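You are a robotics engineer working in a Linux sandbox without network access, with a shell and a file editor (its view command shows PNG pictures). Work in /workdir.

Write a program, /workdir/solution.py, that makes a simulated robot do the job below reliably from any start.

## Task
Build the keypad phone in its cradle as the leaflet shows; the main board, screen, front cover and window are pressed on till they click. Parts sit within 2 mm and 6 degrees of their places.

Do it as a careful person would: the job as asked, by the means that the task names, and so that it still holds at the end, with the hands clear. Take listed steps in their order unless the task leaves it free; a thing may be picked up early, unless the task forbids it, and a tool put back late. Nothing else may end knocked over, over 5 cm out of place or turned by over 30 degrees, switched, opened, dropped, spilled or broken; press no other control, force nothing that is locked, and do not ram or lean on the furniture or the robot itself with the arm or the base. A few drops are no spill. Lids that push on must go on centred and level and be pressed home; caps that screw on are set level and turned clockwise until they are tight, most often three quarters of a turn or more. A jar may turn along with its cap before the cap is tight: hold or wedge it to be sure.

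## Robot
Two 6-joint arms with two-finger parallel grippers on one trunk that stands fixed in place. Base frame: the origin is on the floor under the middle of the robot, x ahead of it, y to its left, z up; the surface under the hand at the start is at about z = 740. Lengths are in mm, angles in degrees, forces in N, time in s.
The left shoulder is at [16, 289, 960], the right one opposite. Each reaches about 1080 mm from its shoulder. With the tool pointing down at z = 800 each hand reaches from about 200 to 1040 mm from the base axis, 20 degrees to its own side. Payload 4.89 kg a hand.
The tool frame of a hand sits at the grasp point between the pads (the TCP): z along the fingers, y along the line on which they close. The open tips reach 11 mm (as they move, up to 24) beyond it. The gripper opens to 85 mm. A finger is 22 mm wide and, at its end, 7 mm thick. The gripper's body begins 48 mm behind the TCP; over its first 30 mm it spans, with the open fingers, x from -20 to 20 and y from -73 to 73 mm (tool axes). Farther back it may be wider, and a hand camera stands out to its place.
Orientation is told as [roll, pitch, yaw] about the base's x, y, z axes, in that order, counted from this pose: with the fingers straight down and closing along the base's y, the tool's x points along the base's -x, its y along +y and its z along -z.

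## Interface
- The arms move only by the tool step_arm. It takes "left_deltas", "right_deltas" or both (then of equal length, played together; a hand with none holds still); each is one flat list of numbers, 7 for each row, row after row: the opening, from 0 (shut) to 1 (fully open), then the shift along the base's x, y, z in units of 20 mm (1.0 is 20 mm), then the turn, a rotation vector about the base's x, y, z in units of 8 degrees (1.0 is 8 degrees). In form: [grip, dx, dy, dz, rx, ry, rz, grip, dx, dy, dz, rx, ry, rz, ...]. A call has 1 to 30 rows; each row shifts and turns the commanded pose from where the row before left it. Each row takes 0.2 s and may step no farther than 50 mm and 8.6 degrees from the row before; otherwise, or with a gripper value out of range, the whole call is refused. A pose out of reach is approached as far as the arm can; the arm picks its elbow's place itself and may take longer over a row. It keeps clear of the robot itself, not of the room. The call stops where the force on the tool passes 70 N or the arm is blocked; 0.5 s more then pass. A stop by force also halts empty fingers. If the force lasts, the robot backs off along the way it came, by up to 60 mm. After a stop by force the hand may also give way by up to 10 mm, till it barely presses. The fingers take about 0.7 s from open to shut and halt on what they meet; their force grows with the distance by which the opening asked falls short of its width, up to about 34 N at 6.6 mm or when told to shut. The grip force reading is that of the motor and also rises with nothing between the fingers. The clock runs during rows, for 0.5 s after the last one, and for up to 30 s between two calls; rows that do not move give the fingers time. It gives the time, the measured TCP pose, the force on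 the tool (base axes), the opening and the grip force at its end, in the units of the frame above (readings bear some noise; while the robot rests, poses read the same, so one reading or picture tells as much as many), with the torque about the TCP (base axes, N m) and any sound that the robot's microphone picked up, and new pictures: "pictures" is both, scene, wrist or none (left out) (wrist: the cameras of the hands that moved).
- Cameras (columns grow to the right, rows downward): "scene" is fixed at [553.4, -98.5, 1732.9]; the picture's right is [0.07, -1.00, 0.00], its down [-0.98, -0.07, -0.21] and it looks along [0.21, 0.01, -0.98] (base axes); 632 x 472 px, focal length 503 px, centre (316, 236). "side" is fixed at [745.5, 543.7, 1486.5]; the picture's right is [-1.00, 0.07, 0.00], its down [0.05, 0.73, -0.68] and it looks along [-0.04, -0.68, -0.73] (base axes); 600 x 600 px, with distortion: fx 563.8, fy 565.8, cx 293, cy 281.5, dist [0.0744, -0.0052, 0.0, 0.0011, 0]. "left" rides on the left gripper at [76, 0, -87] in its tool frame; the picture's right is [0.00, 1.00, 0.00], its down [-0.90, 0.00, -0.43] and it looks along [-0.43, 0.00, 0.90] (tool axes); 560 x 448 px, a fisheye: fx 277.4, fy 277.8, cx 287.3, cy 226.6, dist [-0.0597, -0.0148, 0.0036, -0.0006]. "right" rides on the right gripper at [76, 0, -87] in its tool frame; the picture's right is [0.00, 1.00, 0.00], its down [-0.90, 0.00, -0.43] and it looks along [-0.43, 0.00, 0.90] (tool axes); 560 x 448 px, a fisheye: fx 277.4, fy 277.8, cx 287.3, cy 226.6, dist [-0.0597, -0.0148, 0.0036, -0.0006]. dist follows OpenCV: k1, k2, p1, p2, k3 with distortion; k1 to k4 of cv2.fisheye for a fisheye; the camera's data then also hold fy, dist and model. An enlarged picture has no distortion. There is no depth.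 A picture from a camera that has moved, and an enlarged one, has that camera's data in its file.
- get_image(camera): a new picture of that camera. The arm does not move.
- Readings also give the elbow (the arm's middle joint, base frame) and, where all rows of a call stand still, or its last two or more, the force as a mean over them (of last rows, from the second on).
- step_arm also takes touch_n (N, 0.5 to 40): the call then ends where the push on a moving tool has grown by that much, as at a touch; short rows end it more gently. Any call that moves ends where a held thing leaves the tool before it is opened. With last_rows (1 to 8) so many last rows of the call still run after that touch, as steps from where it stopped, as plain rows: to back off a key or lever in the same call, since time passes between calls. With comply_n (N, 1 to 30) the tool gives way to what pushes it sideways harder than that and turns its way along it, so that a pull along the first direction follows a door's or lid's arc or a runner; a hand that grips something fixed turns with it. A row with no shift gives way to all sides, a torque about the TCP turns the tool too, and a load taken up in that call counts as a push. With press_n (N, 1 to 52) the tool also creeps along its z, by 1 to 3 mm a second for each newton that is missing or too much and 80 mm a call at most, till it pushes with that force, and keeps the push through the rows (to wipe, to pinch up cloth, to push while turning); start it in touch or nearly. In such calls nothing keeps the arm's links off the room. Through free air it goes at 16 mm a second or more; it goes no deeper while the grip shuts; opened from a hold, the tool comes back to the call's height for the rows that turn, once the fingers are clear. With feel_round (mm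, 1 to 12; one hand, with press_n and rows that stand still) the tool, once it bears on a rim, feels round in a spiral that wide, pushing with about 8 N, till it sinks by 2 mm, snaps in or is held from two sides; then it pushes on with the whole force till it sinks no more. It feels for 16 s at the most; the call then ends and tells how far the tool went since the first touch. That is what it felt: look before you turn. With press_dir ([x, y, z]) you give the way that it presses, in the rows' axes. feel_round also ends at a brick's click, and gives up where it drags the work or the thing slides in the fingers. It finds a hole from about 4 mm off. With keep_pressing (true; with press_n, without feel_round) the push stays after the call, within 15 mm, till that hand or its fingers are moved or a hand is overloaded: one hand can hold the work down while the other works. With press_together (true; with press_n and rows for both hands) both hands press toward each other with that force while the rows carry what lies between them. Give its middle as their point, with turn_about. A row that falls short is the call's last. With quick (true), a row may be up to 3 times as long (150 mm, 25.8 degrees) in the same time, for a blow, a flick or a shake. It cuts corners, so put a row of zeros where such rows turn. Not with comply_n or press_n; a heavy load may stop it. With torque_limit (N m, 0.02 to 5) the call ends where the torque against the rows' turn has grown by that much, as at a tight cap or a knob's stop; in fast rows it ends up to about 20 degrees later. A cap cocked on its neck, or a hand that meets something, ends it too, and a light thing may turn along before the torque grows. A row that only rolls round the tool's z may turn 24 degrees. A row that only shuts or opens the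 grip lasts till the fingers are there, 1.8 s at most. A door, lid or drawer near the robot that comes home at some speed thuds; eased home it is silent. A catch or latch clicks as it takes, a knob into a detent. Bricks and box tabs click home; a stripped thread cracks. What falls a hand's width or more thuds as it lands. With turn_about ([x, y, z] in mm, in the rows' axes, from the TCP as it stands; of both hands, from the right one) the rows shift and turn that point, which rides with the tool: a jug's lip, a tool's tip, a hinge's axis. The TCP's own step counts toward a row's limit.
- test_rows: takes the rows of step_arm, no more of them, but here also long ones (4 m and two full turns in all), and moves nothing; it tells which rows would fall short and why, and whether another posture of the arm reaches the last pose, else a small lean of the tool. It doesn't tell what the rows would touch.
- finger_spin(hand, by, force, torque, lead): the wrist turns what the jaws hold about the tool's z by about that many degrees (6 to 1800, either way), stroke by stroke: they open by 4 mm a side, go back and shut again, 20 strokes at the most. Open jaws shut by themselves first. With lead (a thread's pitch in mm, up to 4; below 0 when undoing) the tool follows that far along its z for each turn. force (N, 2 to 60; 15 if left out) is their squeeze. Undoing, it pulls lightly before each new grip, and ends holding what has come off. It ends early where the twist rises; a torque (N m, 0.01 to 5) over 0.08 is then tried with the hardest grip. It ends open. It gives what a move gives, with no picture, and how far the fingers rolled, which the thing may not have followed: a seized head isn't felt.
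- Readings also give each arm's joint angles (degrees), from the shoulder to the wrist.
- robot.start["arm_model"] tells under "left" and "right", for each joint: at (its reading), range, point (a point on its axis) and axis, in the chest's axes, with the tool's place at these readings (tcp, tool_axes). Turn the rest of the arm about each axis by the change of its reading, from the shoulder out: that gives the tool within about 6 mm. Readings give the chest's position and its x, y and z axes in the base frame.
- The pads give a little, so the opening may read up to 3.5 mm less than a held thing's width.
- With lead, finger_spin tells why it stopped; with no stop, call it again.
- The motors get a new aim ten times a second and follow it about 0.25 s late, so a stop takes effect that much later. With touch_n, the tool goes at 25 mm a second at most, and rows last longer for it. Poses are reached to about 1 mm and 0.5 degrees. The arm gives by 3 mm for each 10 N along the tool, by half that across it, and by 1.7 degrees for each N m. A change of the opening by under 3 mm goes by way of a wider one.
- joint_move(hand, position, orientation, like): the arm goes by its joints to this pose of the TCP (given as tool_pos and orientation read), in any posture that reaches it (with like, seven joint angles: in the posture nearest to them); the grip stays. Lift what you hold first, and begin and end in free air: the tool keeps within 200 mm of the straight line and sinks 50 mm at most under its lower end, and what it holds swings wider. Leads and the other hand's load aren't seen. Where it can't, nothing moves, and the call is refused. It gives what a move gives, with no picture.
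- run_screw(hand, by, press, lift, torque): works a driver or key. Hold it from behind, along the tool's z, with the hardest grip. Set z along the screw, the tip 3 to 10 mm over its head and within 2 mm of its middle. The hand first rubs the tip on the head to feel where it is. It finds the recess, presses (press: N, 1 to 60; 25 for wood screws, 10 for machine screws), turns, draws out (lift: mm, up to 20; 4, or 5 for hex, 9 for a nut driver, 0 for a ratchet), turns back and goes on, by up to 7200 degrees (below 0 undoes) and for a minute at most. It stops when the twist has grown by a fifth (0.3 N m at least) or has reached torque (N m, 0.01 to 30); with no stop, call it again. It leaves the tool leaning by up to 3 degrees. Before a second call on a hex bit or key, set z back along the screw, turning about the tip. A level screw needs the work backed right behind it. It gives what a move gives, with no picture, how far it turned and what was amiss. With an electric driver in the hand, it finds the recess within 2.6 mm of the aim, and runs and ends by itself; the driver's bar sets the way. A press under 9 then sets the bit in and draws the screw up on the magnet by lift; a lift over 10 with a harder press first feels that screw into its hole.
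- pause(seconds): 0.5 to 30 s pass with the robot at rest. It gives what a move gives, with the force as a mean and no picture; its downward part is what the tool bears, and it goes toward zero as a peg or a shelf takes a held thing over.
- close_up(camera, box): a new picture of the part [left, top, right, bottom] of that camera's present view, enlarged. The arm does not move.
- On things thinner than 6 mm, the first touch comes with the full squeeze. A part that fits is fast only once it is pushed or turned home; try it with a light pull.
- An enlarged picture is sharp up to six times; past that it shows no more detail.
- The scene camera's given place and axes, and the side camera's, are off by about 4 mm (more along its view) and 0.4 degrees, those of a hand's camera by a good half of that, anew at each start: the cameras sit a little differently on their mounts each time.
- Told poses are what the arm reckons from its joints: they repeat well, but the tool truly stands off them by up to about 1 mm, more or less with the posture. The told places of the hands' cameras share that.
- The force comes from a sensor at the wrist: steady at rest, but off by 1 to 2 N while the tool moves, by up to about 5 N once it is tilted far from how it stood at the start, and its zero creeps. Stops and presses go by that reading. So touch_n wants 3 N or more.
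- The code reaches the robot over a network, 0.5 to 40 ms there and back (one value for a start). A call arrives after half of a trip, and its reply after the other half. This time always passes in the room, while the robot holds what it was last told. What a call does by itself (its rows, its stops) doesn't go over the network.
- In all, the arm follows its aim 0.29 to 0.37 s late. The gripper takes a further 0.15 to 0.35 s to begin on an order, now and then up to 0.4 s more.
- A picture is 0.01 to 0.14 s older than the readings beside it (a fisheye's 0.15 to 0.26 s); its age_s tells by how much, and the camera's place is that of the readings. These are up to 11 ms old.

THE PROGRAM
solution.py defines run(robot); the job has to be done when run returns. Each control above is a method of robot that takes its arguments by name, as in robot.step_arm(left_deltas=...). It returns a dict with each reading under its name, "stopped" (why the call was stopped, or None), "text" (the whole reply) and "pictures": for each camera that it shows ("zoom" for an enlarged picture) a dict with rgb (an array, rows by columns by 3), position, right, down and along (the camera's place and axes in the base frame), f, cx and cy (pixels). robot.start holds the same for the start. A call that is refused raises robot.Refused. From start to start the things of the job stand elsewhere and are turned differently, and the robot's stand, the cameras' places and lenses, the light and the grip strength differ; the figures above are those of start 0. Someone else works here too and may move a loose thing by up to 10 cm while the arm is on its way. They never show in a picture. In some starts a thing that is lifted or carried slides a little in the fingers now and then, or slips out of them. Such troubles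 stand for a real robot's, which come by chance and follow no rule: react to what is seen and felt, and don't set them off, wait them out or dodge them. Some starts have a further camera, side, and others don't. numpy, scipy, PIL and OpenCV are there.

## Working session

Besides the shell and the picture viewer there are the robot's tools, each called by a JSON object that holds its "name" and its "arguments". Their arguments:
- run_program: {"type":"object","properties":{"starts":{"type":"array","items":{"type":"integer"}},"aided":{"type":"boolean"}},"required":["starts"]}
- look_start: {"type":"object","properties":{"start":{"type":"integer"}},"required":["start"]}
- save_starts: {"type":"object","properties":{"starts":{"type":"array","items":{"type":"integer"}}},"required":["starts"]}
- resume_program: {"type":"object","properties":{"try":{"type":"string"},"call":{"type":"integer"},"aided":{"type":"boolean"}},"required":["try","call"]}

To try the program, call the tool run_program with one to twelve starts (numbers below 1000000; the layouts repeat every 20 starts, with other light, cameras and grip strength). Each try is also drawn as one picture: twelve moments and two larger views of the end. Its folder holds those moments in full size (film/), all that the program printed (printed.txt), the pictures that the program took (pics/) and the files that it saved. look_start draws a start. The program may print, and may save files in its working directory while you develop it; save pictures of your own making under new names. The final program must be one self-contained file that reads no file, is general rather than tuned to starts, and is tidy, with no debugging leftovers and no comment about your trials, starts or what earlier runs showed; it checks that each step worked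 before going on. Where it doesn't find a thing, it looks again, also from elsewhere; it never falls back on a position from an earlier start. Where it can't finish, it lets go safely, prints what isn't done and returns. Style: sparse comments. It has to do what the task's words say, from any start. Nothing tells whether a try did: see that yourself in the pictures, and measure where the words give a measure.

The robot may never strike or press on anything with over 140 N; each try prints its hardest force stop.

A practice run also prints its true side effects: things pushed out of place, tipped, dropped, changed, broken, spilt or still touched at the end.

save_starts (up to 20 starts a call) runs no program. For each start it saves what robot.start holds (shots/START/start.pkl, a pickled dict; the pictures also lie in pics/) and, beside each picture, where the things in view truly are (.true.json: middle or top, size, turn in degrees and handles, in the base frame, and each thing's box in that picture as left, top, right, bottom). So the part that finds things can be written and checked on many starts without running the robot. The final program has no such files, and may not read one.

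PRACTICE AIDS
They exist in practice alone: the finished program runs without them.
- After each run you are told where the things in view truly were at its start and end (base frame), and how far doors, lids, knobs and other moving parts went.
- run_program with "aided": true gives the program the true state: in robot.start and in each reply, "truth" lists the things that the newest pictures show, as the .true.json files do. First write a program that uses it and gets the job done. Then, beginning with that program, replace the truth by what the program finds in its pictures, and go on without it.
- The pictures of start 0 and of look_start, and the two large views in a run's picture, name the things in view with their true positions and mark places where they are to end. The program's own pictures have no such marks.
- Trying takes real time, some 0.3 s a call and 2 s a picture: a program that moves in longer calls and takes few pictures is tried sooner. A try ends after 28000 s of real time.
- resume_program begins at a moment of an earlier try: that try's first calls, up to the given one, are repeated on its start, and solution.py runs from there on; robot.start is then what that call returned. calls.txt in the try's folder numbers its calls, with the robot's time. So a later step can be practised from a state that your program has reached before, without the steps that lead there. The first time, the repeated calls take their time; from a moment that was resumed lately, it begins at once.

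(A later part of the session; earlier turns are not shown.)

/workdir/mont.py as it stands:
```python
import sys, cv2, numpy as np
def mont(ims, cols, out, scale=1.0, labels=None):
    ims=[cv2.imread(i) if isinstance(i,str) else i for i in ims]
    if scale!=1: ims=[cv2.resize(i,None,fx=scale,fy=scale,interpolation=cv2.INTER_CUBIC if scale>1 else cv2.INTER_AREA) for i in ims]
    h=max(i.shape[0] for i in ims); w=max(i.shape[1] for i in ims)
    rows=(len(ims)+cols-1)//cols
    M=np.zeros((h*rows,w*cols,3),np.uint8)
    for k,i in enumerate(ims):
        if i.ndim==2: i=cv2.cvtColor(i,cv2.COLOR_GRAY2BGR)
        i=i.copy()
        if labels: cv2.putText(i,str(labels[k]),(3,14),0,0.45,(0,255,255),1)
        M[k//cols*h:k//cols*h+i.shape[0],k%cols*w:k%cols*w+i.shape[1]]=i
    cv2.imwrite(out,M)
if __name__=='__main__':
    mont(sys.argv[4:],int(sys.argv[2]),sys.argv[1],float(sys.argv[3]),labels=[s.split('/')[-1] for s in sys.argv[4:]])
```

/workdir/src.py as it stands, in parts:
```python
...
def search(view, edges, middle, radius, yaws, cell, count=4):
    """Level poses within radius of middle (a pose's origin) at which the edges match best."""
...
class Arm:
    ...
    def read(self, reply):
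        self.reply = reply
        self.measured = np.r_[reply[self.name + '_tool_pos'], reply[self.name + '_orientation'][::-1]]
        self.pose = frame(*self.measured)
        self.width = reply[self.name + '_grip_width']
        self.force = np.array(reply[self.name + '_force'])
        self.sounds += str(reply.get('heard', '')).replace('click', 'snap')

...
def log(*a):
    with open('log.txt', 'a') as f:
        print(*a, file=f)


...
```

```bash
cd /workdir && cat parts/c_vision.py; cat after.sh redo.py x_drop.py
```

```text
# ---------------------------------------------------------------- vision

LUMA = np.array([0.21, 0.72, 0.07], np.float32)


class View:
    """An enlarged picture of a hand camera, placed by the hand's pose and the camera's mount."""

    def __init__(self, picture, hand, width, mount):
        self.image = cv2.GaussianBlur(picture['rgb'].astype(np.float32), (0, 0), 0.8)
        self.focal = picture['f']
        self.centre = np.array([picture['cx'], picture['cy']])
        self.hand = hand
        u, _, v = np.linalg.svd([picture['right'], picture['down'], picture['along']])
        self.axes_in_hand = u @ v @ hand[:3, :3]
        self.set_mount(mount)
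        slope = np.linalg.norm(self.image[::3, 1:] - self.image[::3, :-1], axis=2)
        self.noise = max(0.5, float(np.median(slope)))
        tip, gap = tip_length(width), width / 2
        self.boxes = [(hand, (-22, -75, 44), (22, 75, 90))]
        for side in (hand, hand @ frame(yaw=180)):
            self.boxes += [(side, (-12, gap - 0.5, -tip - 0.5), (12, gap + 11, 18)),
                           (side, (-20, gap + 2, 10), (20, 75, 44))]

    def set_mount(self, mount):
        self.eye = apply(self.hand, CAMERA + mount[:3])
        self.axes = self.axes_in_hand @ (self.hand @ frame(0, 0, 0, *mount[3:]))[:3, :3].T

    def project(self, points):
        v = (points - self.eye) @ self.axes.T
        return self.centre + self.focal * v[..., :2] / np.maximum(v[..., 2:], 1.0)

    def pixel_size(self, point):
        return np.linalg.norm(point - self.eye) / self.focal

    def sample(self, pixels, image=None):
        pixels = pixels.astype(np.float32)
        return cv2.remap(self.image if image is None else image, pixels[..., 0], pixels[..., 1],
                         cv2.INTER_LINEAR, borderMode=cv2.BORDER_REPLICATE)

    def shows(self, points, boxes=(), margin=3):
        """Which points lie in the picture, with neither the fingers nor these boxes before them."""
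        pixels = self.project(points)
        free = ((pixels > margin) & (pixels < np.array(self.image.shape[1::-1]) - margin)).all(1)
        for pose, low, high in (*self.boxes, *boxes):
            inverse = np.linalg.inv(pose)
            eye = apply(inverse, self.eye)
            ray = apply(inverse, points) - eye + 1e-9
            a, b = (low - eye) / ray, (high - eye) / ray
            enter, leave = np.minimum(a, b).max(1), np.maximum(a, b).min(1)
            free &= (enter > leave) | (enter > 1) | (leave < 0)
        return free


def facing_edges(view, edges, pose):
    points = apply(pose, edges[:, :3])
    normals = edges[:, 3:5] @ pose[:3, :2].T
    sight = view.eye - points
    towards = (normals * sight).sum(1) / np.linalg.norm(sight, axis=1)
    keep = (edges[:, 5] == 0) | (edges[:, 5] * towards > np.where(edges[:, 5] > 0, 0.08, 0.0))
    return edges[keep], points[keep], normals[keep]


def match_edges(view, edges, pose, reach, boxes=()):
    """For each visible model point, the nearest strong edge across it within reach (mm)."""
    edges, points, normals = facing_edges(view, edges, pose)
    size = view.pixel_size(pose[:3, 3])
    span = max(2.0, reach / size)
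    keep = view.shows(points, boxes, span + 4)
    if not keep.any():
        return np.zeros((0, 3)), np.zeros((0, 2)), np.zeros((0, 2)), np.zeros(0)
    edges, points, normals = edges[keep], points[keep], normals[keep]
    pixels = view.project(points)
    along = view.project(points + 0.1 * np.cross(pose[:3, 2], normals)) - pixels
    along /= np.linalg.norm(along, axis=1)[:, None]
    across = np.c_[-along[:, 1], along[:, 0]]
    steps = np.arange(-np.ceil(span) - 1, np.ceil(span) + 1.1, 0.5)
    line = pixels[:, None] + steps[None, :, None] * across[:, None]
    profile = sum(view.sample(line + k * along[:, None]) for k in (-1.5, 0, 1.5)) / 3
    change = profile[:, 2:] - profile[:, :-2]
    slope = np.linalg.norm(change, axis=2)
    slope[edges[:, 6:7] * (change @ LUMA) > 0] = 0
    before, here, after, steps = slope[:, :-2], slope[:, 1:-1], slope[:, 2:], steps[2:-2]
    merit = np.sqrt(here) * np.exp(-1.4 * (steps / span) ** 2)
    merit *= (here > before) & (here >= after) & (here > 1.0 + 1.5 * view.noise)
    at = np.arange(len(points)), merit.argmax(1)
    bend = np.minimum(before[at] - 2 * here[at] + after[at], -1e-6)
    offset = steps[at[1]] + 0.25 * np.clip((before[at] - after[at]) / bend, -1, 1)
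    found = merit[at] > 0
    misses = np.where(found, offset * size, np.inf)
    return edges[found, :3], (pixels + offset[:, None] * across)[found], across[found] * size, misses


def edge_errors(view, match, pose):
    model, pixels, across, _ = match
    return ((view.project(apply(pose, model)) - pixels) * across).sum(1)


def improve(errors, x, sigma, scale):
    """Robust Gauss-Newton steps on errors(x), with a prior about zero of spread sigma."""
    for _ in range(3):
        r = errors(x)
        jacobian = np.stack([(errors(x + 1e-3 * e) - r) / 1e-3 for e in np.eye(len(x))], 1)
        weighted = jacobian.T / (1 + (r / scale) ** 2) / 0.25 ** 2
        x = x - np.linalg.solve(weighted @ jacobian + np.diag(sigma ** -2.0), weighted @ r + x / sigma ** 2)
    return x


def fit(view, edges, guess, sigma, reach=1.5, boxes=()):
    """The pose at which the edges lie on the picture's, and the share of them that do."""
    size = view.pixel_size(guess[:3, 3])
    x, sigma = np.zeros(6), np.array(sigma, float)
    least = max(0.3, 2 * size)
    for r in (*np.geomspace(max(reach, least), least, 4), least):
        match = match_edges(view, edges, guess @ frame(*x), r, boxes)
        x = improve(lambda x: edge_errors(view, match, guess @ frame(*x)), x, sigma, r / 4)
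    pose = guess @ frame(*x)
    return pose, agreement(view, edges, pose, boxes)


def agreement(view, edges, pose, boxes=()):
    size = view.pixel_size(pose[:3, 3])
    misses = match_edges(view, edges, pose, max(0.4, 2 * size), boxes)[3]
    return np.sum(np.abs(misses) < max(0.2, size)) / max(len(misses), 15)


def search(view, edges, middle, radius, yaws, cell, count=4):
    """Level poses within radius of middle (a pose's origin) at which the edges match best."""
    top = middle[2] + np.median(edges[:, 2])
    border = int(np.linalg.norm(edges[:, :2], axis=1).max() / cell + 8 / cell + 2)
    inner = 2 * int(radius / cell) + 1
    axis = (np.arange(inner + 2 * border) - inner // 2 - border) * cell
    grid = np.stack(np.broadcast_arrays(middle[0] + axis[None], middle[1] + axis[:, None], top), -1)
    blur = 0.4 * cell / view.pixel_size(middle)
    flat = view.sample(view.project(grid), cv2.GaussianBlur(view.image, (0, 0), max(blur, 0.3)))
    slopes = cv2.Sobel(flat, -1, 1, 0) / 8 + 1j * cv2.Sobel(flat, -1, 0, 1) / 8
    energy = (np.abs(slopes) ** 2).sum(2) + (3.0 + 2 * view.noise) ** 2
    unsigned = (slopes ** 2).sum(2) / energy
    signed = slopes @ LUMA * np.sqrt(3 / energy)
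    signed *= np.abs(unsigned) / (np.abs(signed) + 0.1)
    turns = np.exp(-2j * np.pi * np.arange(24) / 24)
    maps = [[cv2.GaussianBlur(field.real.astype(np.float32), (0, 0), 0.7) for field in fields]
            for fields in ((unsigned * t ** 2 for t in turns), (-signed * t for t in turns))]
    best, best_yaw = np.full((inner, inner), -1, np.float32), np.zeros((inner, inner))
    for yaw in yaws:
        seen, points, normals = facing_edges(view, edges, frame(*middle, yaw))
        points = view.eye + (points - view.eye) * (top - view.eye[2]) / (points[:, 2:] - view.eye[2])
        cells = np.clip(np.round((points - middle)[:, :2] / cell).astype(int) + border, 0, 2 * border)
        bins = np.round(np.arctan2(normals[:, 1], normals[:, 0]) * 12 / np.pi + 12 * (seen[:, 6] < 0))
        score = np.zeros_like(best)
        for (u, v), k, contrast in zip(cells, bins.astype(int) % 24, seen[:, 6]):
            score += maps[int(contrast != 0)][k][v:v + inner, u:u + inner]
        score /= len(cells)
        best_yaw[score > best] = yaw
        best = np.maximum(best, score)
    poses = []
    for _ in range(count):
        v, u = np.unravel_index(best.argmax(), best.shape)
        if best[v, u] > 0.15:
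            poses.append(frame(*grid[v + border, u + border, :2], middle[2], best_yaw[v, u]))
        cv2.circle(best, (int(u), int(v)), 5, -1, -1)
    return poses


COLOURS = {  # ranges of hue, saturation and value
    'red': (-20, 15, 0.22, 1, 0.2, 2), 'orange': (14, 38, 0.22, 1, 0.3, 2), 'yellow': (34, 85, 0.12, 1, 0.35, 2),
    'gold': (25, 85, 0.12, 1, 0.1, 2), 'tan': (28, 65, 0.12, 0.7, 0.3, 2), 'green': (95, 195, 0.14, 1, 0.12, 2),
    'blue': (200, 255, 0.12, 1, 0.1, 2), 'grey': (-60, 300, 0, 0.25, 0.45, 2), 'dull': (-60, 300, 0, 0.22, 0, 2),
    'black': (-60, 300, 0, 0.6, 0, 0.52), 'coal': (-60, 300, 0, 0.3, 0, 0.45)}


def coloured(view, points, names):
    hsv = cv2.cvtColor(view.sample(view.project(points)[None]) / 255, cv2.COLOR_RGB2HSV)[0]
    hsv[:, 0] = wrap(hsv[:, 0] - 120) + 120
    ranges = np.array([COLOURS[name] for name in names])
    return ((hsv >= ranges[:, ::2]) & (hsv <= ranges[:, 1::2])).all(1)


def crispness(view, edges, pose, boxes=()):
    """How clearly the picture has edges along the model's, from 0 to 1."""
    edges, points, normals = facing_edges(view, edges, pose)
    step = max(0.15, view.pixel_size(pose[:3, 3]))
    seen = view.shows(points, boxes)
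    across, along = (np.diff(view.sample(view.project(np.stack([points - step * d, points + step * d]))), axis=0)[0]
                     for d in (normals, np.cross(pose[:3, 2], normals)))
    across[edges[:, 6] * (across @ LUMA) > 0] = 0
    across, along = (across ** 2).sum(1), (along ** 2).sum(1)
    return ((across - along) / (across + along + (5 + 4 * view.noise) ** 2))[seen].sum() / max(seen.sum(), len(seen) / 3)


def likeness(view, part, pose):
    points = apply(pose, [patch[:3] for patch in part.colours])
    right = coloured(view, points, [patch[3] for patch in part.colours])[view.shows(points)]
    shape = max(0.0, crispness(view, part.outline, pose)) * agreement(view, part.outline, pose)
    return np.sqrt(shape) * (right.mean() ** 1.5 if len(right) else 0.0)


def on_bench(view, part, pose):
    """The share of bare mat or tray round a part; the leaflet's drawings have little."""
    ring = apply(pose, rect(0, 0, -4, part.size[0] + 16, part.size[1] + 16, step=6)[:, :3])
    return np.mean(coloured(view, ring, ['green']) | coloured(view, ring, ['dull']))


def aslant(view, part, guess):
    """Likeness and pose of a part that leans on something; a level match is preferred."""
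    sigma = (3, 3, 0.4 if part.small else 5, part.turning, 8, 8)
    pose = fit(view, part.edges, guess, sigma, min(3, part.radius / 6))[0]
    return likeness(view, part, pose) - 0.1, pose


def spot(view, part, guess, radius, turn=180.0, height=None, taken=None, lean=False):
    """Likeness and pose of the best match within radius and turn of the guess.

    With taken, other things and their places, it must lie on the bench apart from those. With lean it may lie aslant.
    """
    cell = max(1.1 * view.pixel_size(guess[:3, 3]), min(part.radius / 35, radius / 8), radius / 150)
    turn = min(turn, part.period / 2)
    yaws = yaw_of(guess) + np.linspace(-turn, turn, 2 * int(np.radians(turn) * part.radius / cell / 1.2) + 1)
    sigma = (3, 3, height or part.radius / 40, part.turning, 0.01, 0.01)

    def candidates(tilt):
        outline = np.c_[apply(tilt, part.outline[:, :3]), part.outline[:, 3:]]
        poses = search(view, outline, guess[:3, 3], radius, yaws, cell, 2 if taken is None else 6)
        return [pose @ tilt @ frame(yaw=half) for pose in poses for half in (0, 180) if turn > half / 2
                if not any(other.covers(place, pose[:3, 3]) for other, place in taken or ())]

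    poses = [fit(view, part.outline, pose, sigma, 2 * cell)[0] for pose in candidates(np.eye(4))]
    matches = [(likeness(view, part, pose), pose) for pose in poses]
    pitch, roll = np.minimum(20, 750 / np.array(part.size[:2]))
    for tilt in ((0, 0), (pitch, 0), (-pitch, 0), (0, roll), (0, -roll)):
        if lean and max(map(first, matches), default=0) < (0.72 if any(tilt) else 0.8):
            starts = candidates(frame(0, 0, 0, 0, *tilt)) if any(tilt) else poses
            matches += [aslant(view, part, pose) for pose in starts]
    if taken is not None:
        matches = [(score * min(1.0, on_bench(view, part, pose) + 0.35), pose) for score, pose in matches]
    return max([(0.0, guess)] + matches, key=first)


def pin_down(view, part, guess, radius, turn, height, lean=False):
    """A coarse search, then a fine one that tells neighbouring edges apart."""
    coarse = spot(view, part, guess, radius, turn, height, lean=lean)
    guess = frame(*coarse[1][:2, 3], guess[2, 3], yaw_of(coarse[1]))
    return max(coarse, spot(view, part, guess, 3.5, 3, height, lean=lean), key=first)


def changes(before, after, pose):
    """Level poses at the large patches about the cradle in which two views from one place differ."""
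    cell = 0.5
    xs, ys = np.meshgrid(np.arange(-82, 82, cell), np.arange(-42, 42, cell))
    grid = apply(pose, np.stack([xs, ys, 0 * xs], -1))
    old, new = (cv2.blur(view.sample(view.project(grid)), (3, 3)) for view in (before, after))
    changed = np.linalg.norm(new - old, axis=2) > 10 + 0.1 * np.linalg.norm(old, axis=2)
    changed = cv2.morphologyEx(changed.astype(np.uint8), cv2.MORPH_OPEN, np.ones((5, 5), np.uint8))
    count, labels = cv2.connectedComponents(changed)
    patches = sorted((grid[labels == label] for label in range(1, count)), key=len, reverse=True)
    return [frame(*patch.mean(0), yaw_of(pose)) for patch in patches if len(patch) > 0.6 * len(patches[0])]


def marked(view, part, pose):
    """Whether the mark on its top shows; the loudspeaker's mirrors the dark hand."""
    return crispness(view, part.mark, pose) > (0.18 if part.round else 0.45)


def recognise(view, part, finder):
    """Likeness, pose and form of the best match that the finder gives: upright, or else tumbled."""
    score, pose = finder(part)
    if not part.tumbled or score > 0.6 and marked(view, part, pose):
        return score, pose, part
    return max([(0.8 * score, pose, part)] + [(*finder(form), form) for form in part.tumbled], key=first)


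#!/bin/bash
# after.sh RUN 'part' lines: log from the test drop of that part
grep -v -e '^      #' -e '  seen' -e 'phone:' -e '^PART' /workdir/runs/$1/log.txt | sed -n "/LET GO $2/,\$p" | sed -E 's/ box .*//; s/ +/ /g; s/np.float64\(([-0-9]+\.[0-9]{1,2})[0-9]*\)/\1/g; s/(lean=-?[0-9]+\)) .*/\1/; s/ -?0\.( |\])/ 0\1/g; s/array//g; s/(\.[0-9])[0-9]+( |\]|,)/\1\2/g; s/ moved \[[^]]*\]//' | cut -c1-120 | tr '\n' '|' | sed 's/| \[picture \([0-9]*\)[^|]*/ <\1>/g' | tr '|' '\n' | sed -E 's/(<[0-9]+>)( <[0-9]+>)+( <[0-9]+>)/\1..\3/' | head -${3:-30}
"""redo.py RUN_startN 'part' [n more parts]: resumes right after that part's test drop"""
import sys,re,pickle,base64,subprocess
run,name=sys.argv[1:3]; L=open(f'/workdir/runs/{run}/log.txt').read().split('\n')
k=[i for i,l in enumerate(L) if l.startswith('  LET GO') and name in l][0]
j=max(i for i in range(k) if L[i].startswith('      #')); call=int(re.match(r' *#(\d+)',L[j])[1])
p=[i for i,l in enumerate(L) if l.startswith('PART') and name in l][0]
pic=int([re.search(r'picture (\d+)',l)[1] for l in L[p:] if '[picture' in l][0])
m=pickle.load(open(f'/workdir/runs/{run}/shots.pkl','rb'))[pic]
open('/workdir/x_body.txt','w').write('''m = pickle.loads(base64.b64decode(%r)); m['rgb'] = cv2.imdecode(m['png'], 1)
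if part.small: job.before = View(m, m['hand'], m['w'], m['mount'])
log('PART', part.name); log('  LET GO', part.name)
job.places[part] = frame(*job.arm.measured[:2], 765, yaw_of(job.places[CRADLE]))
job.arm.back_off(15); job.seek(part); job.persist(job.fit_in, part); job.built.append(part)
for arm in job.arms: arm.sounds = ''
job.assemble(ORDER[k + 1:k + 1 + %s])
'''%(base64.b64encode(pickle.dumps(m)),sys.argv[3] if len(sys.argv)>3 else 0))
subprocess.run(['python3','resume.py',run,name,'1',str(call),'x_body.txt'])
_place = Job.place
_done = set()
_rng = [None]
WHICH = lambda part: True


def place(self, part):
    arm = self.arm
    if _rng[0] is None:
        _rng[0] = np.random.default_rng(int(abs(arm.robot.start['left_tool_pos'][0]) * 1000) + SEED)
    rng = _rng[0]
    if part in _done or not WHICH(part):
        return _place(self, part)
    _done.add(part)
    goal = numbers(arm.cradle @ self.seat_of(part) @ np.linalg.inv(arm.held))
    span = np.linalg.norm((goal - arm.aim)[:2])
    left = rng.uniform(0, 70) if rng.random() < 0.25 else rng.uniform(0, span)
    goal[2] = arm.carry - arm.held[2, 3]
    top = arm.aim.copy(); top[2] = goal[2]
    at = goal + (top - goal) * min(1, (left + 10) / span)
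    end = goal + (top - goal) * min(1, max(0, left - 20) / span)
    arm.move(frame(*top), frame(*at), step=28)
    arm.opening = arm.width + 2
    arm.play([*np.linspace(at, end, max(4, int(np.abs(end - at)[3:].sum() / 8) + 2))[1:], end, end])
    arm.look(around(arm.pose[:3, 3], 60))
    log('  LET GO', part.name, round(left), 'mm before the seat of', round(span))
    raise Trouble('test drop')


_persist = Job.persist


def persist(self, step, thing):
    """With a part that can't be recovered the test goes on, where the next parts allow it."""
    try:
        return _persist(self, step, thing)
    except Trouble:
        if thing in (SHELL, BOARD, COVER) or not isinstance(thing, Part):
            raise
        print('FAILED', thing.name); log('FAILED', thing.name); self.lost, self.decoys = None, []
        self.clear_hands()


Job.place = place
Job.persist = persist
SEED = 2
```

```bash
cd /workdir && ./after.sh 049_start8 'earpiece' 34; echo; ./after.sh 049_start11 'main board' 24; echo; ./after.sh 049_start16 'call keypad' 34
```

```text
 LET GO earpiece 1 mm before the seat of 255
TROUBLE test drop <151>
 changes [([698.4, -31.9, 761.4])] <152>.. <160>
 seek earpiece 0.6 [ 648.2 -239.6 748.0 -176.5 0 0. ] 11 <161>
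 locate earpiece 0.6 [ 647.6 -238.7 744.6 3.2 0 -0. ] (5.6, 14.1, 2.75)
 not felt <162>
 grip [ 0 0. 14.1 -0.1 6. -32. 0 ] costs [2.2 2.8 3.2 3.7] usual 15.77
TROUBLE the fingers met something by the earpiece <163>
 locate earpiece 0.6 [ 643.8 -249.2 744.6 3.3 0 0. ] (5.6, 14.1, 2.75)
 not felt <164>
 grip [ 0 10.3 14.1 -0.5 6. 0 0. ] costs [2.1 2.5 3.4 3.7] usual 16.26 <165>
 open fingers 0.3 [ 10.5 -0.9 -26.2 -179.8 0.1 0 ] grounded
TROUBLE the earpiece is not between the fingers <166>
 locate earpiece 0.6 [ 643.0 -257.5 744.6 2.8 0 0. ] (5.6, 14.1, 2.75)
 felt 4.9 pose [ 641.7 -257.6 749.5 -176.8 0 0. ] 0.79 <167>
 grip [90. 0 5.6 -2.8 6. 0 0. ] costs [1.7 1.7 1.7 1.8] usual 5.21
TROUBLE the fingers met something by the earpiece <168>
 locate earpiece 0.5 [ 643.4 -261.4 744.6 2.7 0 -0. ] (5.6, 14.1, 2.75)
 felt 4.7 pose [ 642.0 -261.2 749.3 -176.9 0 0. ] 0.55 <169>
 grip [-20. 5.1 14.1 -2.8 5.8 0 0. ] costs [2.6 2.6 2.8 2.8] usual 7.28
TROUBLE the fingers met something by the earpiece <170>
 locate earpiece 0.5 [ 643.5 -260.9 744.6 2.8 0 0. ] (5.6, 14.1, 2.75)
 felt 5.1 pose [ 642.1 -261.3 749.7 -176.9 0 -0. ] 0.6 <171>
 grip [90. 0 5.6 -2.8 6. 32. 0 ] costs [2.9 3.3 3.3 3.5] usual 6.85 <172>
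 open fingers 0.3 [ 11.4 0.1 -26.8 -90.0 0.1 32.1 ] grounded
TROUBLE the earpiece is not between the fingers <173>
 locate earpiece 0.6 [ 640.2 -250.4 744.6 3.0 0 -0. ] (2.7, 14.1, 5.67)
 felt 2.2 pose [ 639.6 -250.6 746.8 -176.7 0 -0. ] 0.65 <174>
 grip [110. -7.0 2.7 -0.1 8.7 0 0. ] costs [3.2 3.2 3.6 3.8] usual 4.2 <175>
 open fingers 0.2 [ 8.2 -0.1 -29.3 -109.7 -0.0 0.1] grounded
TROUBLE the earpiece is not between the fingers <176>
 locate earpiece 0.5 [ 644.0 -260.8 744.6 2.4 0 -0. ] (5.6, 14.1, 2.75)
 felt 5.0 pose [ 642.5 -260.2 749.6 -177.4 0 0. ] 0.57 <177>
 grip [20. 5.1 14.1 -2.8 5.8 0 0. ] costs [4.1 4.3 4.4 4.5] usual 8.68 <178>

 LET GO main board 34 mm before the seat of 267
TROUBLE test drop <119>
 changes [([689.7 , 59.7, 760.2])] <120>
 seek main board 0.8 [641.0 93.6 745.9 -85.6 -0.5 15.5 ] 3 <121>
 locate main board 0.8 [640.5 93.0 747.6 -86.0 -0.8 19.8] 
 felt 0.1 pose [640.5 93.0 747.8 -86.0 -0.8 19.8] 0.91
 grip [ 0 23.5 45. 2.2 6. -32. 0 ] costs [8.4 8.5 9.1 9.2] usual 13.55 <122>
 open fingers 0.8 [ 32.3 -0.5 -11.0 179.8 32.1 -0.3] 
TROUBLE the fingers missed the main board <123>
 locate main board 0.8 [640.8 93.1 747.7 -86.1 -0.8 19.8 ] 
 felt 0.2 pose [640.8 93.2 748.0 -86.1 -0.8 19.8 ] 0.9
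 grip [ 0 23.5 45. 2.0 6. 32. 0 ] costs [9.1 9.3 9.4 9.5] usual 13.73 <124>
 open fingers 0.8 [ -7.7 0.2 -35.9 0.1 -31.9 -0.0] 
TROUBLE the fingers missed the main board <125>
 locate main board 0.8 [640.7 93.2 747.6 -86.1 -0.8 19.7] 
 felt 0.2 pose [640.7 93.3 747.8 -86.1 -0.8 19.7] 0.9
 grip [ 0 47. 45. 2.3 6. -32. 0 ] costs [10.6 10.7 10.8 10.9] usual 14.71 <126>
 open fingers 0.8 [ 52.2 -0.2 1.0 179.2 31.8 -0.4] 
TROUBLE the fingers missed the main board <127>
 locate main board 0.8 [640.8 93.1 747.6 -86.1 -0.8 19.6] 
 felt 0.1 pose [640.8 93.1 747.8 -86.1 -0.8 19.6] 0.89
 grip [ 0 0. 45. 2.5 6. 32. 0 ] costs [11.3 11.5 11.7 11.8] usual 15.15 <128>
 open fingers 0.8 [ 12.3 0.1 -23.4 0.1 -31.9 0 ] 
TROUBLE the fingers missed the main board <129>

 LET GO call keypad 82 mm before the seat of 263
TROUBLE test drop <204>
 changes [([739.7 , 60.2, 761.5])] <205>.. <213>
 seek call keypad 0.3 [ 928.7 -150.9 747.8 -105.1 0 0. ] 11 <214>.. <222>
 locate call keypad 0.0 [ 885.4 -237.0 753.6 -101.2 0 -0. ] (13, 40, 5.56) <223>
 changes [([739.7 , 60.2, 761.5])] <224>.. <232>
 seek call keypad 0.6 [ 915.5 -146.1 745.5 -10.0 0 -0. ] 11
TROUBLE the call keypad was not where it had been <233>
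 locate call keypad 0.5 [ 922.2 -130.3 740.9 0.5 21.6 12.5] (13, 40, 5.56)
TROUBLE the right arm fell short <234>
 locate call keypad 0.0 [ 930.5 -137.4 747.6 -6.1 0 0. ]  <235>.. <243>
 seek call keypad 0.6 [ 941.1 -132.6 745.8 -7.4 14.4 -0.9] 10
TROUBLE the call keypad was not where it had been <244>
 locate call keypad 0.7 [ 946.7 -133.5 739.5 -6.6 0 -0. ] (13, 40, 5.56)
TROUBLE the right arm fell short <245>
 locate call keypad 0.6 [ 954.8 -135.6 733.2 -5.8 0 -0. ] (13, 40, 5.56)
TROUBLE the right arm fell short <246>
 locate call keypad 0.6 [ 957.3 -137.7 730.5 -5.8 0 0. ] (13, 40, 5.56)
TROUBLE the right arm fell short <247>
 locate call keypad 0.7 [ 957.6 -135.9 729.9 -5.7 0 0. ] (13, 40, 5.56)
TROUBLE the right arm fell short <248>
 locate call keypad 0.6 [ 951.8 -140.3 739.0 -5.8 0 -0. ] (13, 40, 5.56)
TROUBLE the right arm fell short <249>
 locate call keypad 0.7 [ 957.6 -134.9 731.9 -5.6 0 -0. ] (13, 40, 5.56)
TROUBLE the right arm fell short
FAILED call keypad <250>
 locate number keypad 0.9 [ 701.7 -125.3 751.8 -82.3 0 0. ] 
 felt -0.6 pose [ 701.7 -125.2 751.2 -82.3 0 0. ] 1.0
 grip [ 0 0. 39.9 -0.4 9. 0 0. ] costs [0. 0.7 0.7 0.7] usual 0.0 <251>
 open fingers 0.9 [ 0.2 0.3 -21.8 179.8 0.1 -0.2 ]  <252>
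 LET GO number keypad 162 mm before the seat of 219
TROUBLE test drop <253>
 changes [([739.7 , 60.2, 761.5])] <254>.. <262>
 seek number keypad 0.6 [710.2 -70.5 743.8 -82.9 0 -0. ] 11 <263>
```

```bash
cd /workdir && cat show.py; python3 show.py 049_start8 151 152 161 167 && cp v/a.png v/a1.png; python3 show.py 049_start16 204 205 206 233 && cp v/a.png v/a2.png; python3 show.py 049_start11 120 121 122 124 && cp v/a.png v/a3.png
```

```text
"""show.py run i j k ...: montage of kept pictures"""
from off import *
import glob
S=shots(glob.glob(f'runs/{sys.argv[1]}*')[0][5:]); I=[int(a) for a in sys.argv[2:]]
mont([S[i]['rgb'][:,:,::-1] for i in I],min(3,len(I)) if len(I)<7 else 4,'v/a.png',.9 if len(I)<7 else .7,[f"{i} {S[i]['tag']}" for i in I])
```

View /workdir/v/a1.png

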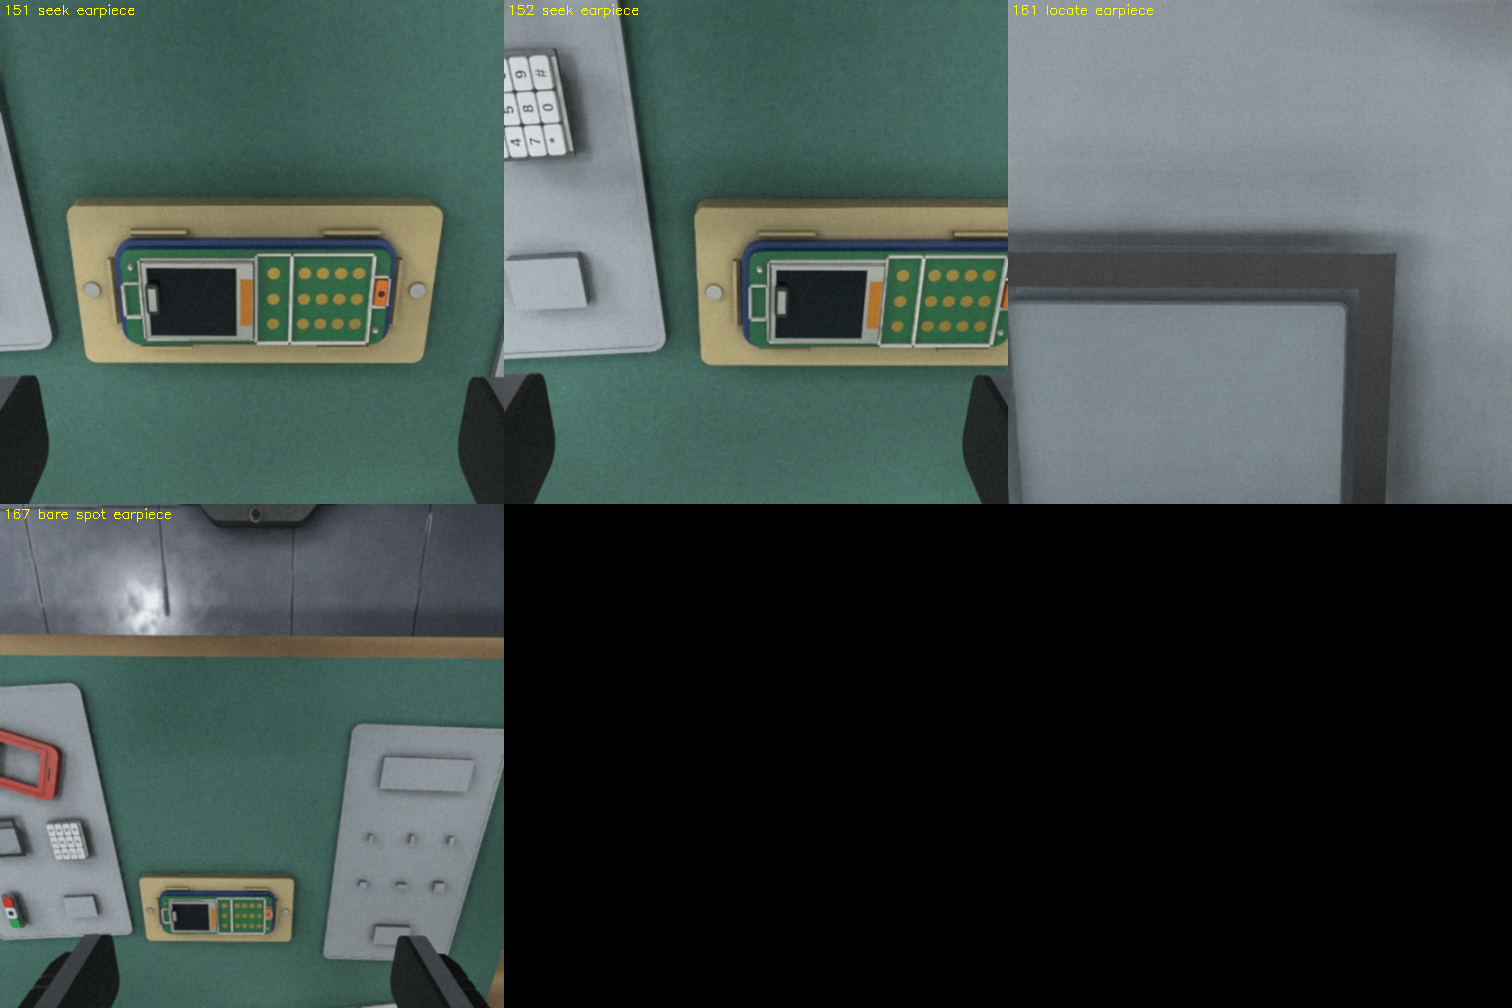

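View /workdir/v/a2.png

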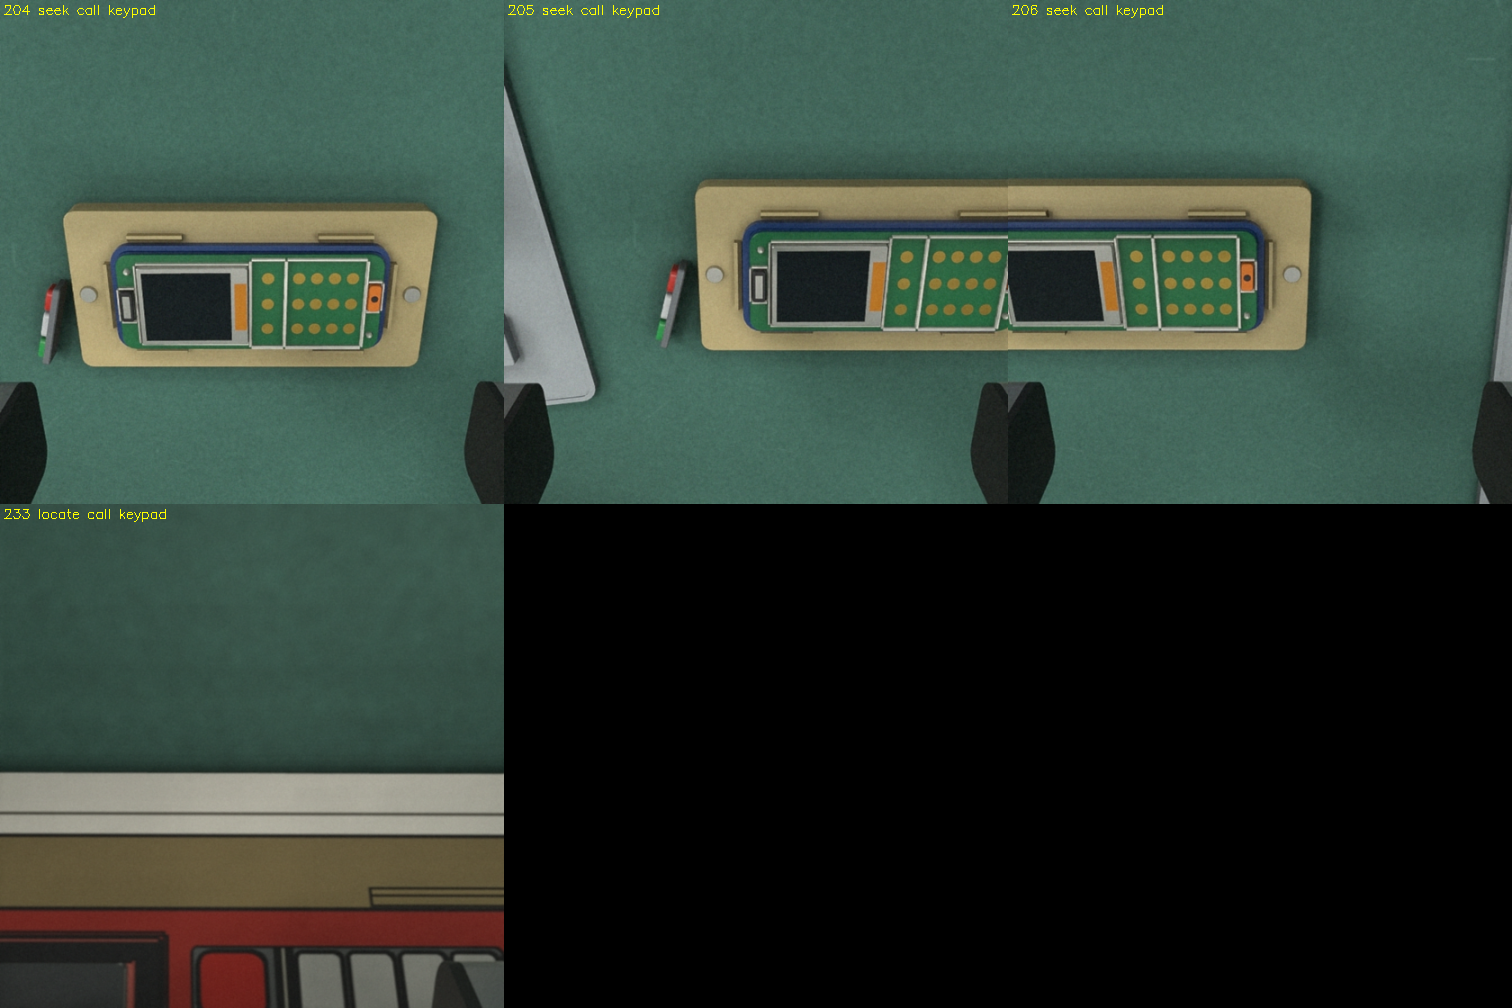

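View /workdir/v/a3.png

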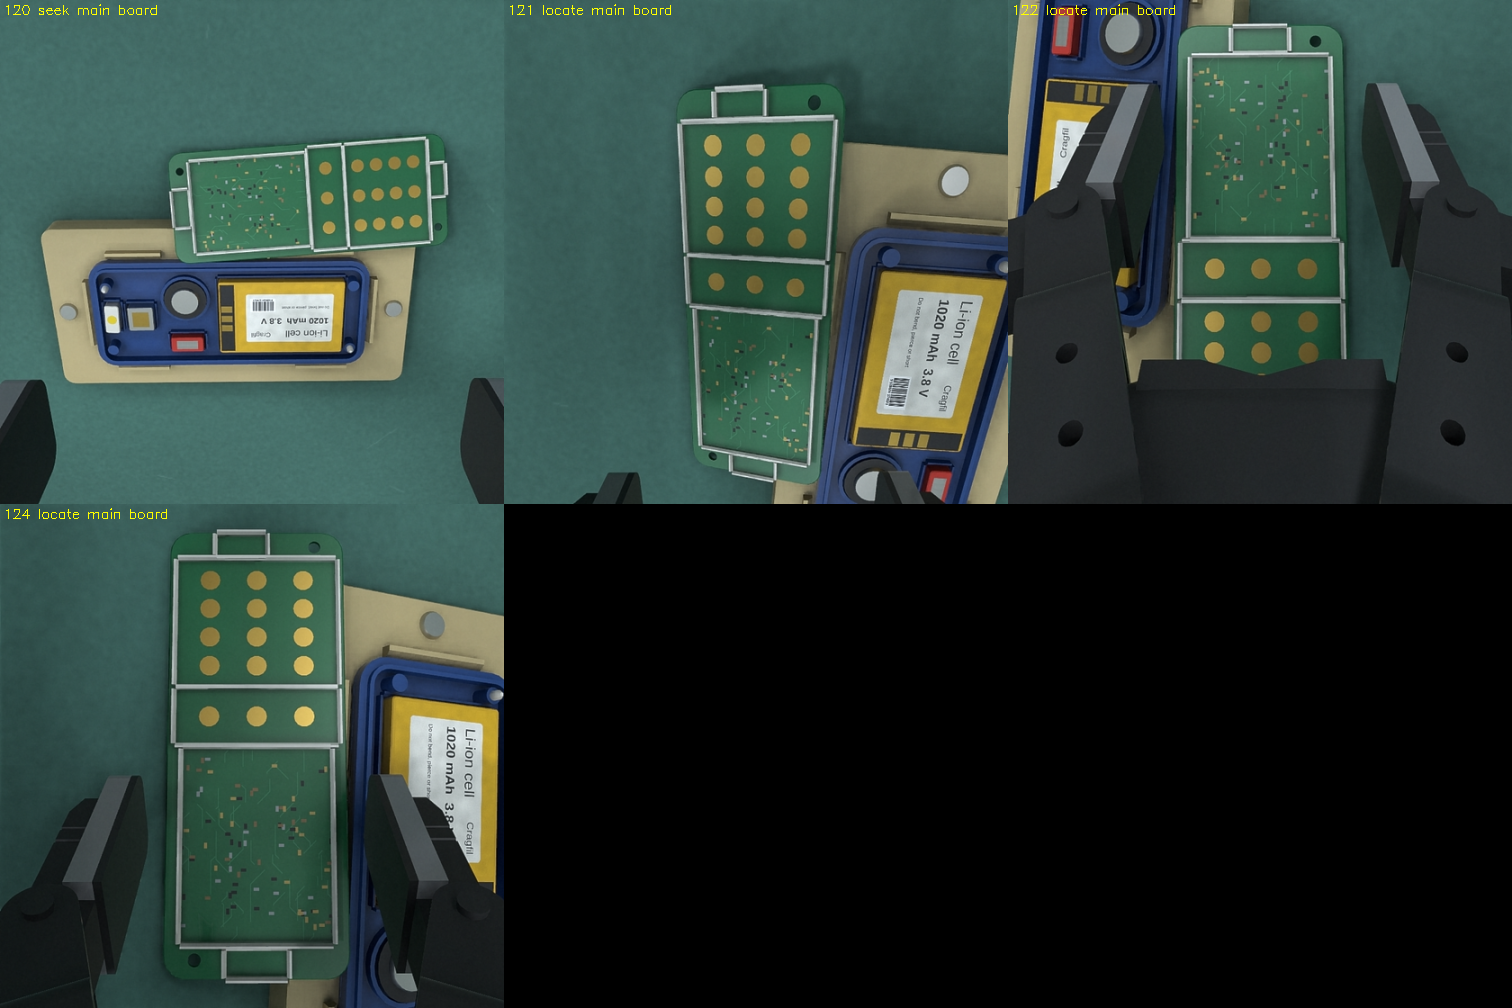

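```bash
cd /workdir && ./after.sh 049_start8 'call keypad' 6; cat off.py t1.py; python3 - <<'E'
import re
L=open('/workdir/runs/049_start8/log.txt').read().split('\n')
k=[i for i,l in enumerate(L) if 'LET GO call' in l][0]
print([re.search(r'picture (\d+)',l)[1] for l in L[k:k+40] if '[picture' in l])
E
```

```text
 LET GO call keypad 1 mm before the seat of 221
TROUBLE test drop <188>
 changes [([739.8 , -40.0, 761.4])] <189>.. <197>
 seek call keypad 0.8 [ 915.1 -102.4 745.2 -171.5 0 -0. ] 11 <198>
 locate call keypad 0.5 [ 909.9 -89.8 749.2 -171.6 -16.3 0.1 ] (13, 40, 5.56)
TROUBLE the right arm fell short <199>
import importlib,pickle,sys,time
import numpy as np,cv2
import src
from src import *
from mont import mont
np.set_printoptions(suppress=True,linewidth=200,precision=2)
def hand_of(m): return frame(*m['tp'],m['to'][2],m['to'][1],m['to'][0])
def view_of(m,mount=np.zeros(6)): return View(m,hand_of(m),m['w'],mount)
def draw(view,items,scale=1.,boxes=()):
    im=cv2.resize(np.clip(view.image,0,255).astype(np.uint8)[:,:,::-1],None,fx=scale,fy=scale,interpolation=cv2.INTER_CUBIC)
    for edges,pose in items:
        e,P,N=facing_edges(view,edges,pose); ok=view.shows(P,boxes)
        for u in view.project(P[ok]): cv2.circle(im,tuple(int(v) for v in np.round(((u+.5)*scale-.5)*16)),14,(255,0,255),-1,cv2.LINE_AA,4)
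    return im
def six(T):
    e=Rotation.from_matrix(T[:3,:3]).as_euler('xyz',degrees=True); return np.r_[T[:3,3],e[::-1]]
def shots(run):
    S=pickle.load(open(f'/workdir/runs/{run}/shots.pkl','rb'))
    for m in S: m['rgb']=cv2.imdecode(m['png'],1)
    return S
def sview(m,mount=None): return View(m,m['hand'],m['w'],m['mount'] if mount is None else mount)
TN={'back shell':SHELL,'slim battery':BATTERY,'round loudspeaker':SPEAKER,'vibration motor':MOTOR,'square camera':LENS,'torch lamp':TORCH,'earpiece':EARPIECE,'microphone':MIC,'number keypad':NUMBER_KEYS,'call keypad':CALL_KEYS,'main board':BOARD,'small screen':SCREEN,'front cover':COVER,'screen window':WINDOW}
def tposes(i):
    import dev
    return {TN[k]:frame(*t['centre'][:2],t['foot_top_z'][0],t['yaw']) for k,t in dev.truth(i%20).items() if k in TN}
from off import *
def job_of(run,name):
    s=pickle.load(open(f'runs/{run}/states.pkl','rb'))[name]; P={p.name:p for p in ORDER+[CRADLE]}
    j=Job.__new__(Job); j.places={P[k]:v for k,v in s['places'].items()}; j.homes={P[k]:v for k,v in s['homes'].items()}
    j.built=ORDER[:ORDER.index(P[name])]; j.phone=s['phone']; j.tried=[]; j.decoys=[]; 
    for p,v in j.places.items():
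        if p not in (SHELL,COVER,CRADLE) and p not in j.homes: j.homes[p]=frame(*v[:2,3],751,yaw_of(v))
    for p in (SHELL,COVER): j.homes.pop(p,None)
    j.arms=[]
    for v in s['arms']:
        a=Arm.__new__(Arm); vars(a).update(v); j.arms.append(a)
    j.arm=j.arms[s['arm']]
    return j
src.log=lambda *a: print(*a)
def loc(run,i,part,last,tried=()):
    j=job_of(run,part.name); j.places[part]=last; j.arm=j.nearest_arm(last[:3,3]); j.tried=list(tried)
    v=sview(shots(run)[i]); t=time.time()
    s,p,f=j.match_small(v,part) if part.small else recognise(v,part,lambda f: j.match_large(v,f))
    print(run,i,part.name,round(s,2),six(p),'' if f is part else f.size,round(time.time()-t,1),'s')
    j.places[part]=p; t=time.time(); [j.choose_grip(f) for _ in range(2)]; print('   ',round(time.time()-t,2),'s')
if __name__=='__main__':
    loc('039_start41',24,SHELL,frame(698.9,-78.9,749.7,-65.5))
    loc('039_start2',24,SHELL,frame(594.1,-46.9,749.5,-76.6))
    loc('039_start2',24,SHELL,frame(594.1,-46.9,749.5,-76.6,-4.2,15.5))
    loc('042_start12',134,BOARD,frame(736.6,103.6,745.6,-92.2,.6,17.9))
    loc('039_start41',85,TORCH,frame(741,-126.8,753.8,-90))
    loc('039_start2',122,LENS,frame(652.1,-77.6,747,172.7))
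    loc('040_start7',3,SPEAKER,frame(689,25,743,-90))
    loc('042_start5',148,EARPIECE,frame(647.7,91,743.7,-155))
    loc('042_start5',151,EARPIECE,frame(540,-140,740,-97))
    loc('042_start10',82,TORCH,frame(698.9,75.1,750.6,-172))
    loc('042_start10',136,MIC,frame(682.7,189.6,744.9,-90))
    loc('042_start10',170,EARPIECE,frame(689.7,236.6,747.2,-135))
    loc('042_start2',88,TORCH,frame(636.5,-46.7,756.1,-94))
    loc('042_start10',208,NUMBER_KEYS,frame(682.2,.9,745.5,86.1))
    loc('043_start14',96,BOARD,frame(688.1,113.7,747.8,-90.2,-1,18.9))
    loc('043_start5',68,SPEAKER,frame(679.9,31.1,751.5,-90))
    loc('043_start2',69,MOTOR,frame(626.9,-82.4,754.7,-105.9))
    loc('043_start2',49,MOTOR,frame(619.74,183.89,751.36,70.88))
['188', '189', '190', '191', '192', '193', '194', '195', '196', '197', '198', '199']
```

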